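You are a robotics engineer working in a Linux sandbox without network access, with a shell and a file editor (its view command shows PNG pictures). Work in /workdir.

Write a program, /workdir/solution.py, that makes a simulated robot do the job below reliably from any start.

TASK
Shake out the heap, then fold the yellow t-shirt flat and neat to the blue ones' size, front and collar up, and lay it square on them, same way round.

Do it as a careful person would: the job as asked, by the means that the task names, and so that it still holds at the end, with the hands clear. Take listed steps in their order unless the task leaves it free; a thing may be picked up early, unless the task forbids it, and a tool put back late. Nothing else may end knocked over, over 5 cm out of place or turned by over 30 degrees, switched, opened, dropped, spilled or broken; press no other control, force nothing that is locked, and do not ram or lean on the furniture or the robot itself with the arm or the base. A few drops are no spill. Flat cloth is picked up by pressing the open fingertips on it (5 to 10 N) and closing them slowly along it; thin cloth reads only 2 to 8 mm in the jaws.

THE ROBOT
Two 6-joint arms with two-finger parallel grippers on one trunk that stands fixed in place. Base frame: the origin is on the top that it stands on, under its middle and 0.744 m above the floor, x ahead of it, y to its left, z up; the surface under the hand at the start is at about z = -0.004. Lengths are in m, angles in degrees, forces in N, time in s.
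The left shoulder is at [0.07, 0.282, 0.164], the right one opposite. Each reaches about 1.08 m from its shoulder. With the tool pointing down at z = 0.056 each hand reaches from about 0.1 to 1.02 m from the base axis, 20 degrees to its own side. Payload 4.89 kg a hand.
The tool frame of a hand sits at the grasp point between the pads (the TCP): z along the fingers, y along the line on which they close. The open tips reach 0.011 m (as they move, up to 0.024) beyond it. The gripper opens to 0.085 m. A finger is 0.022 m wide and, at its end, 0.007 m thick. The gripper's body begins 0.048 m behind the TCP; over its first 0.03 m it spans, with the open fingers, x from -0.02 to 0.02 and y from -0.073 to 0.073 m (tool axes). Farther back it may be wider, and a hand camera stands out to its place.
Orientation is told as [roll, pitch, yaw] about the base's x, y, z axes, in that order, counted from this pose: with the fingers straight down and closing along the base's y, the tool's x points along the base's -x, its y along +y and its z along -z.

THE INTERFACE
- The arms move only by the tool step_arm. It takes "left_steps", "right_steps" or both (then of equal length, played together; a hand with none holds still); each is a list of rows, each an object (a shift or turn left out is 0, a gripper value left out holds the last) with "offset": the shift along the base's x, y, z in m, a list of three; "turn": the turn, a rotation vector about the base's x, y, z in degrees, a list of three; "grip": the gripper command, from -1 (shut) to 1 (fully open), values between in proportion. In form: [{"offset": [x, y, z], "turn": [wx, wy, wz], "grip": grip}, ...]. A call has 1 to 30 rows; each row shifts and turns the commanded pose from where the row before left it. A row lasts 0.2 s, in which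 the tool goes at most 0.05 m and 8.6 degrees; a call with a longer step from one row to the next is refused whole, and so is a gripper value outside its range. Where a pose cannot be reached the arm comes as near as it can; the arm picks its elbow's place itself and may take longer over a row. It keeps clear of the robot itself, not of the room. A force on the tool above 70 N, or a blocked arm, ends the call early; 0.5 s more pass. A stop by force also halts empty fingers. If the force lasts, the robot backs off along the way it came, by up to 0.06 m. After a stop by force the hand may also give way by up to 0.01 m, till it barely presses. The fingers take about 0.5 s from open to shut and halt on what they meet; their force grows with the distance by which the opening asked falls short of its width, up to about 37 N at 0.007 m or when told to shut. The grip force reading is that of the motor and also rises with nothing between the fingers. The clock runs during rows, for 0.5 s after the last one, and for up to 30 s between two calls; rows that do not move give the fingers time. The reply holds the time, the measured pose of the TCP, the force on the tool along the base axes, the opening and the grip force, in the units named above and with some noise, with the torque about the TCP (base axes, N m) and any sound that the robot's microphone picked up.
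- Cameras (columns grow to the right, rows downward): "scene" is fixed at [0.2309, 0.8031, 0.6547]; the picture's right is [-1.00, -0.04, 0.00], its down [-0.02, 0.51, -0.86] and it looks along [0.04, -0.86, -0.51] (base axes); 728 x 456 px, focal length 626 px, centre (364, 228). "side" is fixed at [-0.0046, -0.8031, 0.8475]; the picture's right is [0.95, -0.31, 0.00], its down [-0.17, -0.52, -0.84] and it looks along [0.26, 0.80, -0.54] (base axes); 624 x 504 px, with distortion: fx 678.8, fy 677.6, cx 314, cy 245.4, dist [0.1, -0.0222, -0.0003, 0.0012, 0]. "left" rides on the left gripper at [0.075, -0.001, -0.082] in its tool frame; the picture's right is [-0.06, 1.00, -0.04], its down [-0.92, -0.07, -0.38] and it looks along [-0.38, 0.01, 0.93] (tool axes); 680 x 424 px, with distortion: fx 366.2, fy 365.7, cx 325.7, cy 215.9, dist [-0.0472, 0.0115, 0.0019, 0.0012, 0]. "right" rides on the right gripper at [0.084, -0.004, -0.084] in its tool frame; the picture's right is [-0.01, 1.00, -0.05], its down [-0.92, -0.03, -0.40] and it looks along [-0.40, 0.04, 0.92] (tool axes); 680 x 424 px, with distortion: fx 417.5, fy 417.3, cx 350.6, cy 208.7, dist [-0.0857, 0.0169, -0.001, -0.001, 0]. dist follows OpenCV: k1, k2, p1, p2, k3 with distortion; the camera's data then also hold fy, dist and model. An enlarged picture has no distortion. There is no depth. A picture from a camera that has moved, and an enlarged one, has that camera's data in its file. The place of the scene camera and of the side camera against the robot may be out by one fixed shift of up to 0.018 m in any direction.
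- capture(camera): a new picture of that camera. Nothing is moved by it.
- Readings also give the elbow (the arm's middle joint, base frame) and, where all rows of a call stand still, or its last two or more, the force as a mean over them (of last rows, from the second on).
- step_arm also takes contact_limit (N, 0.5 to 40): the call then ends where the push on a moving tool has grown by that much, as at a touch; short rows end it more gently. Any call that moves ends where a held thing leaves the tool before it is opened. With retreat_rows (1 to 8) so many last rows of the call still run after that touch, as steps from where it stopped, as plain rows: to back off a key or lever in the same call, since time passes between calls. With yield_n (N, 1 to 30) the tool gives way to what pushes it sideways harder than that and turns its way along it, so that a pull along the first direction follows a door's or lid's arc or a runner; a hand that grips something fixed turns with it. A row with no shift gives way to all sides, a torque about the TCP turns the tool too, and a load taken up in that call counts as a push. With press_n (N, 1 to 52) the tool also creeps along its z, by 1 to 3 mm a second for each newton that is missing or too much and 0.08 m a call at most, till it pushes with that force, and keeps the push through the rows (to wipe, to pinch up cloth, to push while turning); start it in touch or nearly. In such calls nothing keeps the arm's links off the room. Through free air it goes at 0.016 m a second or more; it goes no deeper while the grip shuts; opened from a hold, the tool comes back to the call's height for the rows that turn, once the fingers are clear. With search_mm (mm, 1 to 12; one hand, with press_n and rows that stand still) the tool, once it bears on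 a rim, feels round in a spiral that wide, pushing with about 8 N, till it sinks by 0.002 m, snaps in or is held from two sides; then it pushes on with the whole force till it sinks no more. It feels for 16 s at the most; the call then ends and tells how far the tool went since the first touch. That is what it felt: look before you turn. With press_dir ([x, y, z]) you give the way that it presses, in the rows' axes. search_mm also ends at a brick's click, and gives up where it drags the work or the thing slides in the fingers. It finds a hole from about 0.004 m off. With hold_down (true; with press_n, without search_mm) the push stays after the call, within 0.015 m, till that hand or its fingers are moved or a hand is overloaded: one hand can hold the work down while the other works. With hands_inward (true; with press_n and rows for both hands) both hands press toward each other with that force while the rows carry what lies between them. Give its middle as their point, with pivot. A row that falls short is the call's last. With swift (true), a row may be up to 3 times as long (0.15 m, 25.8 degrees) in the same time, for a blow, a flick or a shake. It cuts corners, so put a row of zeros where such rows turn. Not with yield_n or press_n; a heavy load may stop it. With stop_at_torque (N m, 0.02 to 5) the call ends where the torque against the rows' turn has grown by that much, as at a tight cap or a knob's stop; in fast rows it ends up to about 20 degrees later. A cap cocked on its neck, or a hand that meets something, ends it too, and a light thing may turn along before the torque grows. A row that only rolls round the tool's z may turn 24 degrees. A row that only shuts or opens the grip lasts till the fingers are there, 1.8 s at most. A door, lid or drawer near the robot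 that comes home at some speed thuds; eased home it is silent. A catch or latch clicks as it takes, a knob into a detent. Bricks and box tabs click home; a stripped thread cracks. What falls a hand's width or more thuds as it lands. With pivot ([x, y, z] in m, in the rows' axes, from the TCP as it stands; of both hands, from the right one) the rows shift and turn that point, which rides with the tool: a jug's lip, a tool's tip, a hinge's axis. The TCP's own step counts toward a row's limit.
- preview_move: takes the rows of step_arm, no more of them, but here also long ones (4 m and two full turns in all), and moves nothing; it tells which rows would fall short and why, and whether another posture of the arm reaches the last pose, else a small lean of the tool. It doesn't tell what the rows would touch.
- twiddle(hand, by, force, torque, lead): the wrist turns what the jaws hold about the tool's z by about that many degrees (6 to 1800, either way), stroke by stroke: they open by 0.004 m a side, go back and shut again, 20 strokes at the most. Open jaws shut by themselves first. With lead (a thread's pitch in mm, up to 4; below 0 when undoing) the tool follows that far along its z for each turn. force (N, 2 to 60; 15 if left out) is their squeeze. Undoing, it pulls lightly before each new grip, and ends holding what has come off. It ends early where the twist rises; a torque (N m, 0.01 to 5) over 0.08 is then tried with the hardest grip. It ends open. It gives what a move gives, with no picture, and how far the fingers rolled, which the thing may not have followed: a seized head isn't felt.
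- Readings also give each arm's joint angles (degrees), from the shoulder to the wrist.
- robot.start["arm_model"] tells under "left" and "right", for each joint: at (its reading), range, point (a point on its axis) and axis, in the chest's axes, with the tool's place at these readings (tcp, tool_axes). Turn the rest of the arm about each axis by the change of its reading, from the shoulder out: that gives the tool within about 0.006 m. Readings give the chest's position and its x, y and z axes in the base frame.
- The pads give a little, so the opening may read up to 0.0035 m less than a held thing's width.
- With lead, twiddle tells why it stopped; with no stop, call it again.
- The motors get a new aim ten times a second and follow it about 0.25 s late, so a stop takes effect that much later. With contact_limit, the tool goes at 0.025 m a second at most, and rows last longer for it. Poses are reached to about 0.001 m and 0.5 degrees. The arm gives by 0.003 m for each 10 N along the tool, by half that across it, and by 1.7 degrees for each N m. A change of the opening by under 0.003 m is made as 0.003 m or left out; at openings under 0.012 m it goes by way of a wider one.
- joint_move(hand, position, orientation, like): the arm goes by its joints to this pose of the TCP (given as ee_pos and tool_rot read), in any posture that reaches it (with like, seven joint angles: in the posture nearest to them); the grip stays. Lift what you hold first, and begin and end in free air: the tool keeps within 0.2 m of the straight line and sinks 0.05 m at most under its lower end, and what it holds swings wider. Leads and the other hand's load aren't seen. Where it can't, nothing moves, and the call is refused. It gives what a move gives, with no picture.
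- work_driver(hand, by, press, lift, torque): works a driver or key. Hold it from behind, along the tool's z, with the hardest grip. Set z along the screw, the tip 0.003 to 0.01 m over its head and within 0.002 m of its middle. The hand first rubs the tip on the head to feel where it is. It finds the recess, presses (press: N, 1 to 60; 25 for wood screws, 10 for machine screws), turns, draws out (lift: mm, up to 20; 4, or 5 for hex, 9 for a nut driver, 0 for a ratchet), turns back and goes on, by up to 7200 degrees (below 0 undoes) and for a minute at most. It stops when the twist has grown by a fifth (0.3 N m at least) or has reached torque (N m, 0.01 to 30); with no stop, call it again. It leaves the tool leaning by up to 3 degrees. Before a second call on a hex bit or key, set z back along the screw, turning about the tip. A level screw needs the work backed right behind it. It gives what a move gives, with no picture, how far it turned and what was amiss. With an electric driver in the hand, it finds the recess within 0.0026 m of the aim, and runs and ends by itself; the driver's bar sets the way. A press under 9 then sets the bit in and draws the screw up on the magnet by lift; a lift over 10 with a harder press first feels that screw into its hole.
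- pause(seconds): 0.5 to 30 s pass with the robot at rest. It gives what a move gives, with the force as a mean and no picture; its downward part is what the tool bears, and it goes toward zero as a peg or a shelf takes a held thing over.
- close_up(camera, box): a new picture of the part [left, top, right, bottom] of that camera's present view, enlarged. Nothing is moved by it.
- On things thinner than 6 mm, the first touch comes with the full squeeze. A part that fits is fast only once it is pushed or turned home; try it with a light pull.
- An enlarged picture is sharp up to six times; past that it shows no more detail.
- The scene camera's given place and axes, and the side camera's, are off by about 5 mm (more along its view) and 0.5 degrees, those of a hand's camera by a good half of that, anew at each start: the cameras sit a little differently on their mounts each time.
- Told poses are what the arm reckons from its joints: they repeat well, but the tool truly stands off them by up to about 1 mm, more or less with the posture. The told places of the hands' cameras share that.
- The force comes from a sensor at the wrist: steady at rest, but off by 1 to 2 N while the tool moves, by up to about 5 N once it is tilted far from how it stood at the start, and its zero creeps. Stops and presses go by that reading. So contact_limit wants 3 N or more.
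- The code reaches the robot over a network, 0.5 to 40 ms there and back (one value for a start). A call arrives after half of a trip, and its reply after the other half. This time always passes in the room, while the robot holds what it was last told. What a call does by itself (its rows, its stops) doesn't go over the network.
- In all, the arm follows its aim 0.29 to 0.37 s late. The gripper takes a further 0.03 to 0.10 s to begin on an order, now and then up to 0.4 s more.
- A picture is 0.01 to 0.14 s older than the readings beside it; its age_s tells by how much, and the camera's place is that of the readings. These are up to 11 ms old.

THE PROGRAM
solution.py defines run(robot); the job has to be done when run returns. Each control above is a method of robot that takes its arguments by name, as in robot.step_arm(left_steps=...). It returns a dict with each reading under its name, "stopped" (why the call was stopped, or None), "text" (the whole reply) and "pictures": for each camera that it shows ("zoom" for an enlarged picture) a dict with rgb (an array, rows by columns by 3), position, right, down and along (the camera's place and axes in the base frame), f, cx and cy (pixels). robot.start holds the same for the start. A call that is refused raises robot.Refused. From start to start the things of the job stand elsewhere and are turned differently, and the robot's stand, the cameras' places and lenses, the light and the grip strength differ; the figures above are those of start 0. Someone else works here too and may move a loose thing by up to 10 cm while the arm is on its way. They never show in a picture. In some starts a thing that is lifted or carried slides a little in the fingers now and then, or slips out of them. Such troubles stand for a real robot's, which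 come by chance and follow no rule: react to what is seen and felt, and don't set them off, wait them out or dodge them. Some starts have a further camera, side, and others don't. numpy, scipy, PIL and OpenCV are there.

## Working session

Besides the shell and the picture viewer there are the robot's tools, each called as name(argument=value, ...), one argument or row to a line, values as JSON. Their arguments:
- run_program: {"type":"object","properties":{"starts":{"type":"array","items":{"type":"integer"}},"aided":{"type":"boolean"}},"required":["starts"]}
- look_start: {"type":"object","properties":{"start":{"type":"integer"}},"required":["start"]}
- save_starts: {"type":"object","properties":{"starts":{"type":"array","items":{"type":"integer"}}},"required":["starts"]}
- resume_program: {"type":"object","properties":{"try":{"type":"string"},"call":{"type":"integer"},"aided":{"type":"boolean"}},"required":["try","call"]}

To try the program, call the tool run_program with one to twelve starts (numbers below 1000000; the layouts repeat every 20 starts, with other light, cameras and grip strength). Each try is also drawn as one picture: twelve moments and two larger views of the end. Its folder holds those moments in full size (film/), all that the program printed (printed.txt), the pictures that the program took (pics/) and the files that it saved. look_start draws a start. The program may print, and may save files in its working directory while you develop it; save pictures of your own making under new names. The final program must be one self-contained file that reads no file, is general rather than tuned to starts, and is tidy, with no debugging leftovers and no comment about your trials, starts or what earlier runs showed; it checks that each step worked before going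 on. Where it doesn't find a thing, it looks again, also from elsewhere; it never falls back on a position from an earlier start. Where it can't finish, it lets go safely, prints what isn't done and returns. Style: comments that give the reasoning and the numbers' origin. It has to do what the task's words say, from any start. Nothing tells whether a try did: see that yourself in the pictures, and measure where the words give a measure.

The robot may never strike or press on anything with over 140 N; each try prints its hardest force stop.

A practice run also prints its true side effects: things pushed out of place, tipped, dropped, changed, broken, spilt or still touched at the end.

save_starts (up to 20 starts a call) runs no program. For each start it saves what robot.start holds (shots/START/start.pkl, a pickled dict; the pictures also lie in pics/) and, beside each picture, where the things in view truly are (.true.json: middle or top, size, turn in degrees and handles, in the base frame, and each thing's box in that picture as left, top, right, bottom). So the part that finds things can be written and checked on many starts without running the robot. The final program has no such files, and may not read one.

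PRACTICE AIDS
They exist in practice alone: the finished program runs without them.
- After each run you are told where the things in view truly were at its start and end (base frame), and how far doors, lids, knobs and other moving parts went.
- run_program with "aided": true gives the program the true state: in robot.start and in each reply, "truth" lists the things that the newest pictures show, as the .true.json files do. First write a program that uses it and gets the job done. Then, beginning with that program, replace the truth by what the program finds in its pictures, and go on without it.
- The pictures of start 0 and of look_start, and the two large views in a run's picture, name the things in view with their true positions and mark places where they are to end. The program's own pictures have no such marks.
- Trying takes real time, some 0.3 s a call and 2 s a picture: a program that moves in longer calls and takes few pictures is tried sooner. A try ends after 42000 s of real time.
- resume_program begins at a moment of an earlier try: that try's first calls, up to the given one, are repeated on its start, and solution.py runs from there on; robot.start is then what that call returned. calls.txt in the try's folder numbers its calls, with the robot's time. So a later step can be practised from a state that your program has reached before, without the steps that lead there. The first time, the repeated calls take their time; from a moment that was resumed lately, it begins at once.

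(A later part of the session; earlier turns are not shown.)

View /workdir/my/ends24.png

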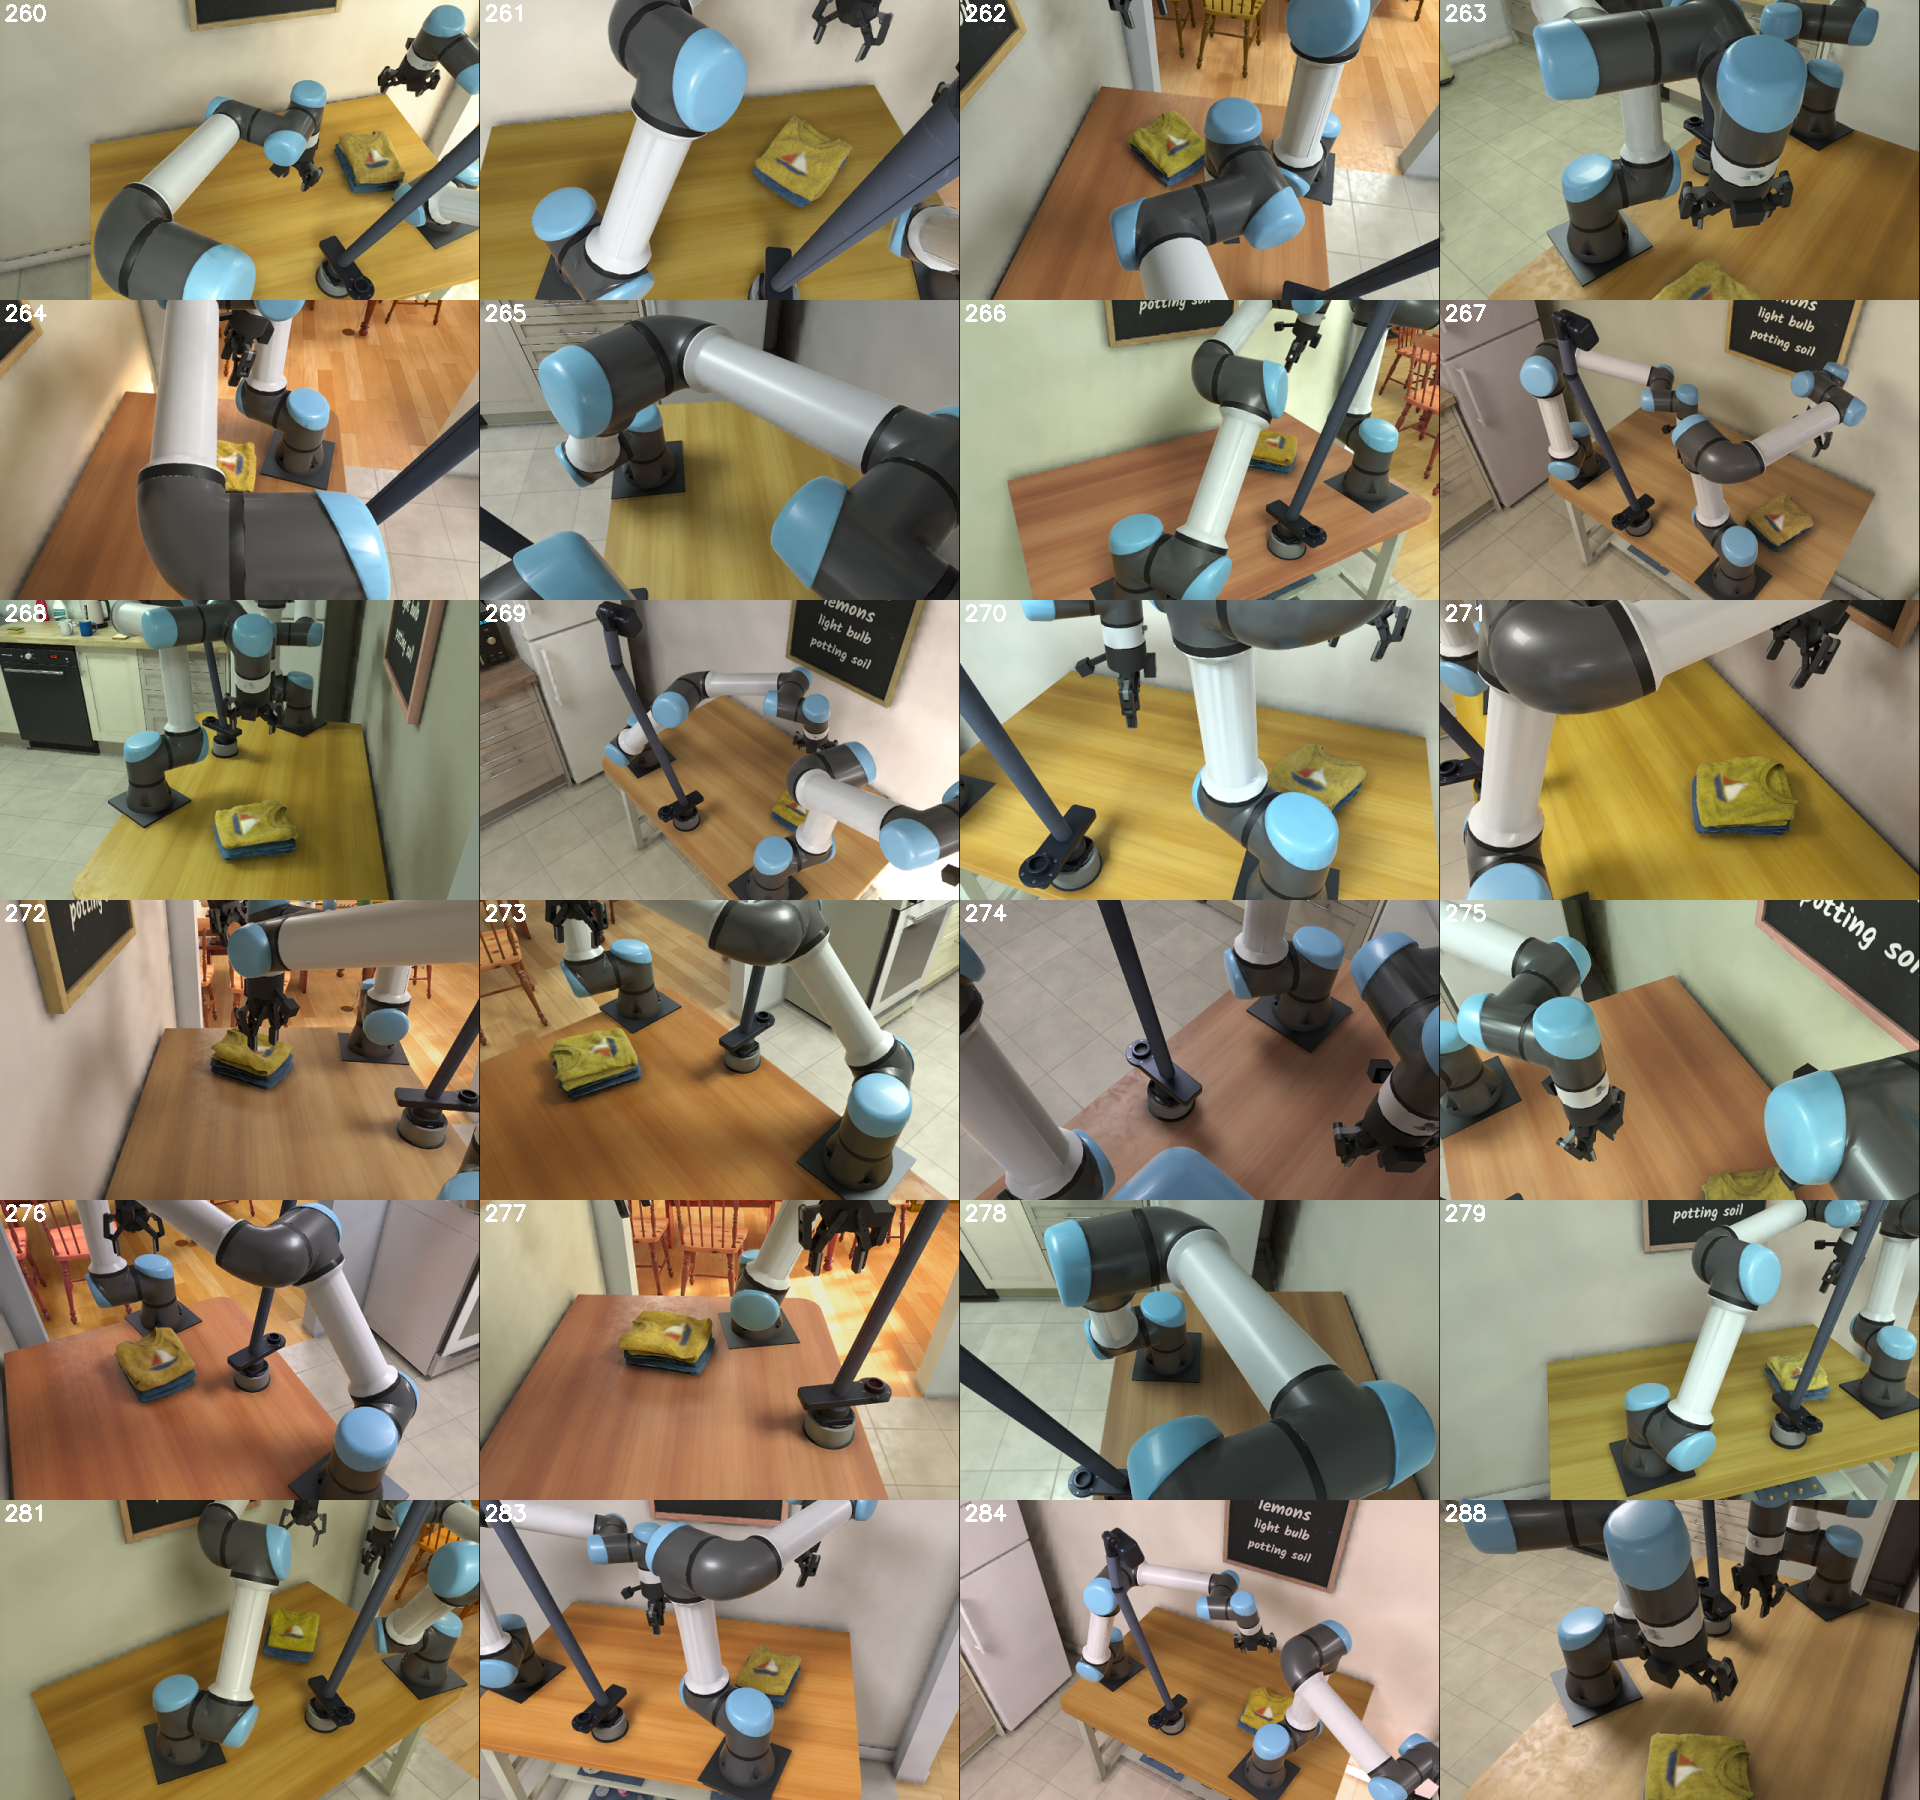

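View /workdir/runs/047_start284/film.png

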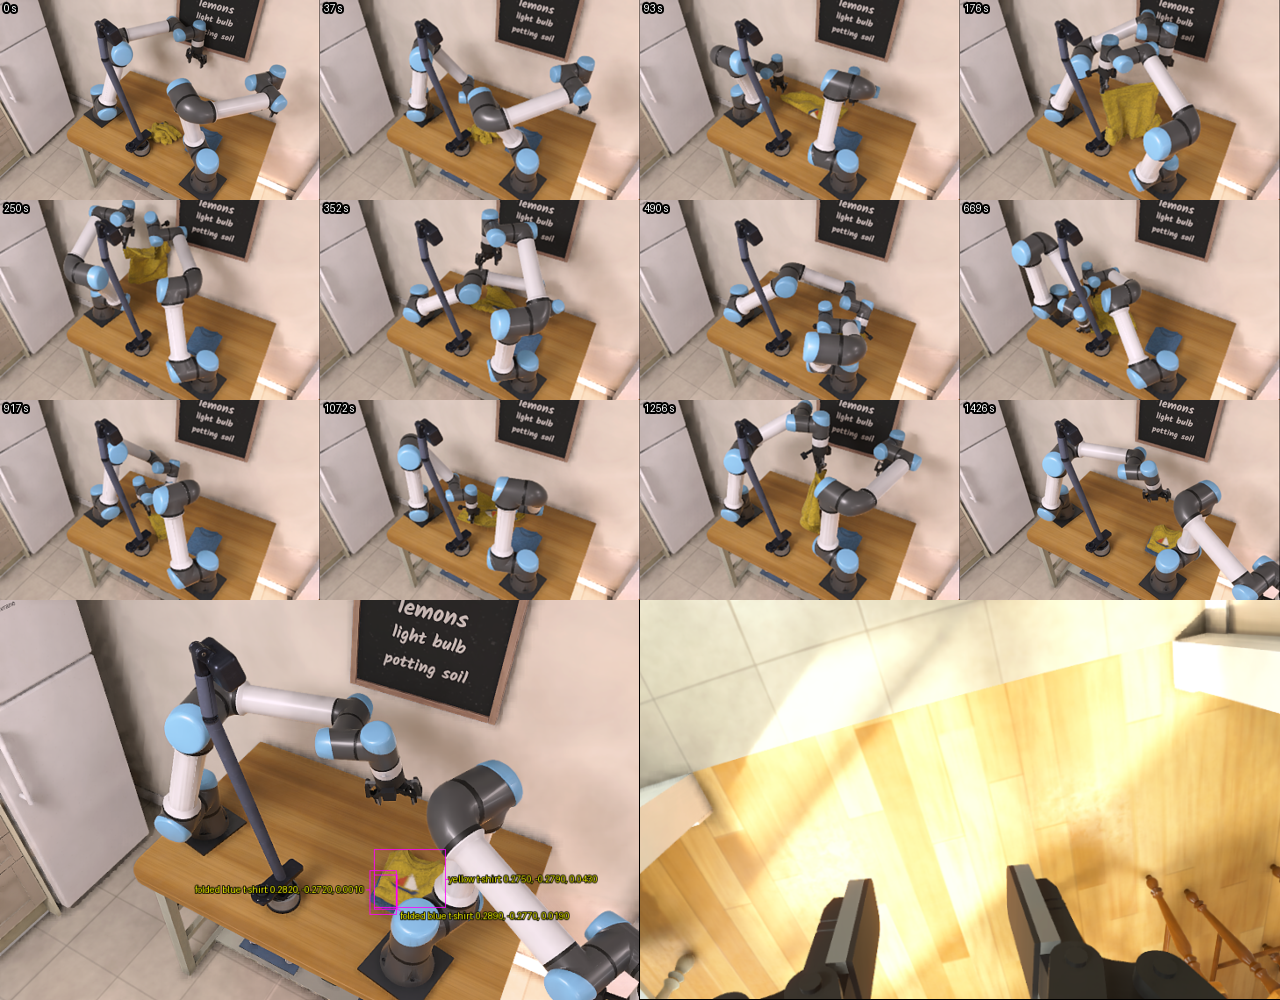

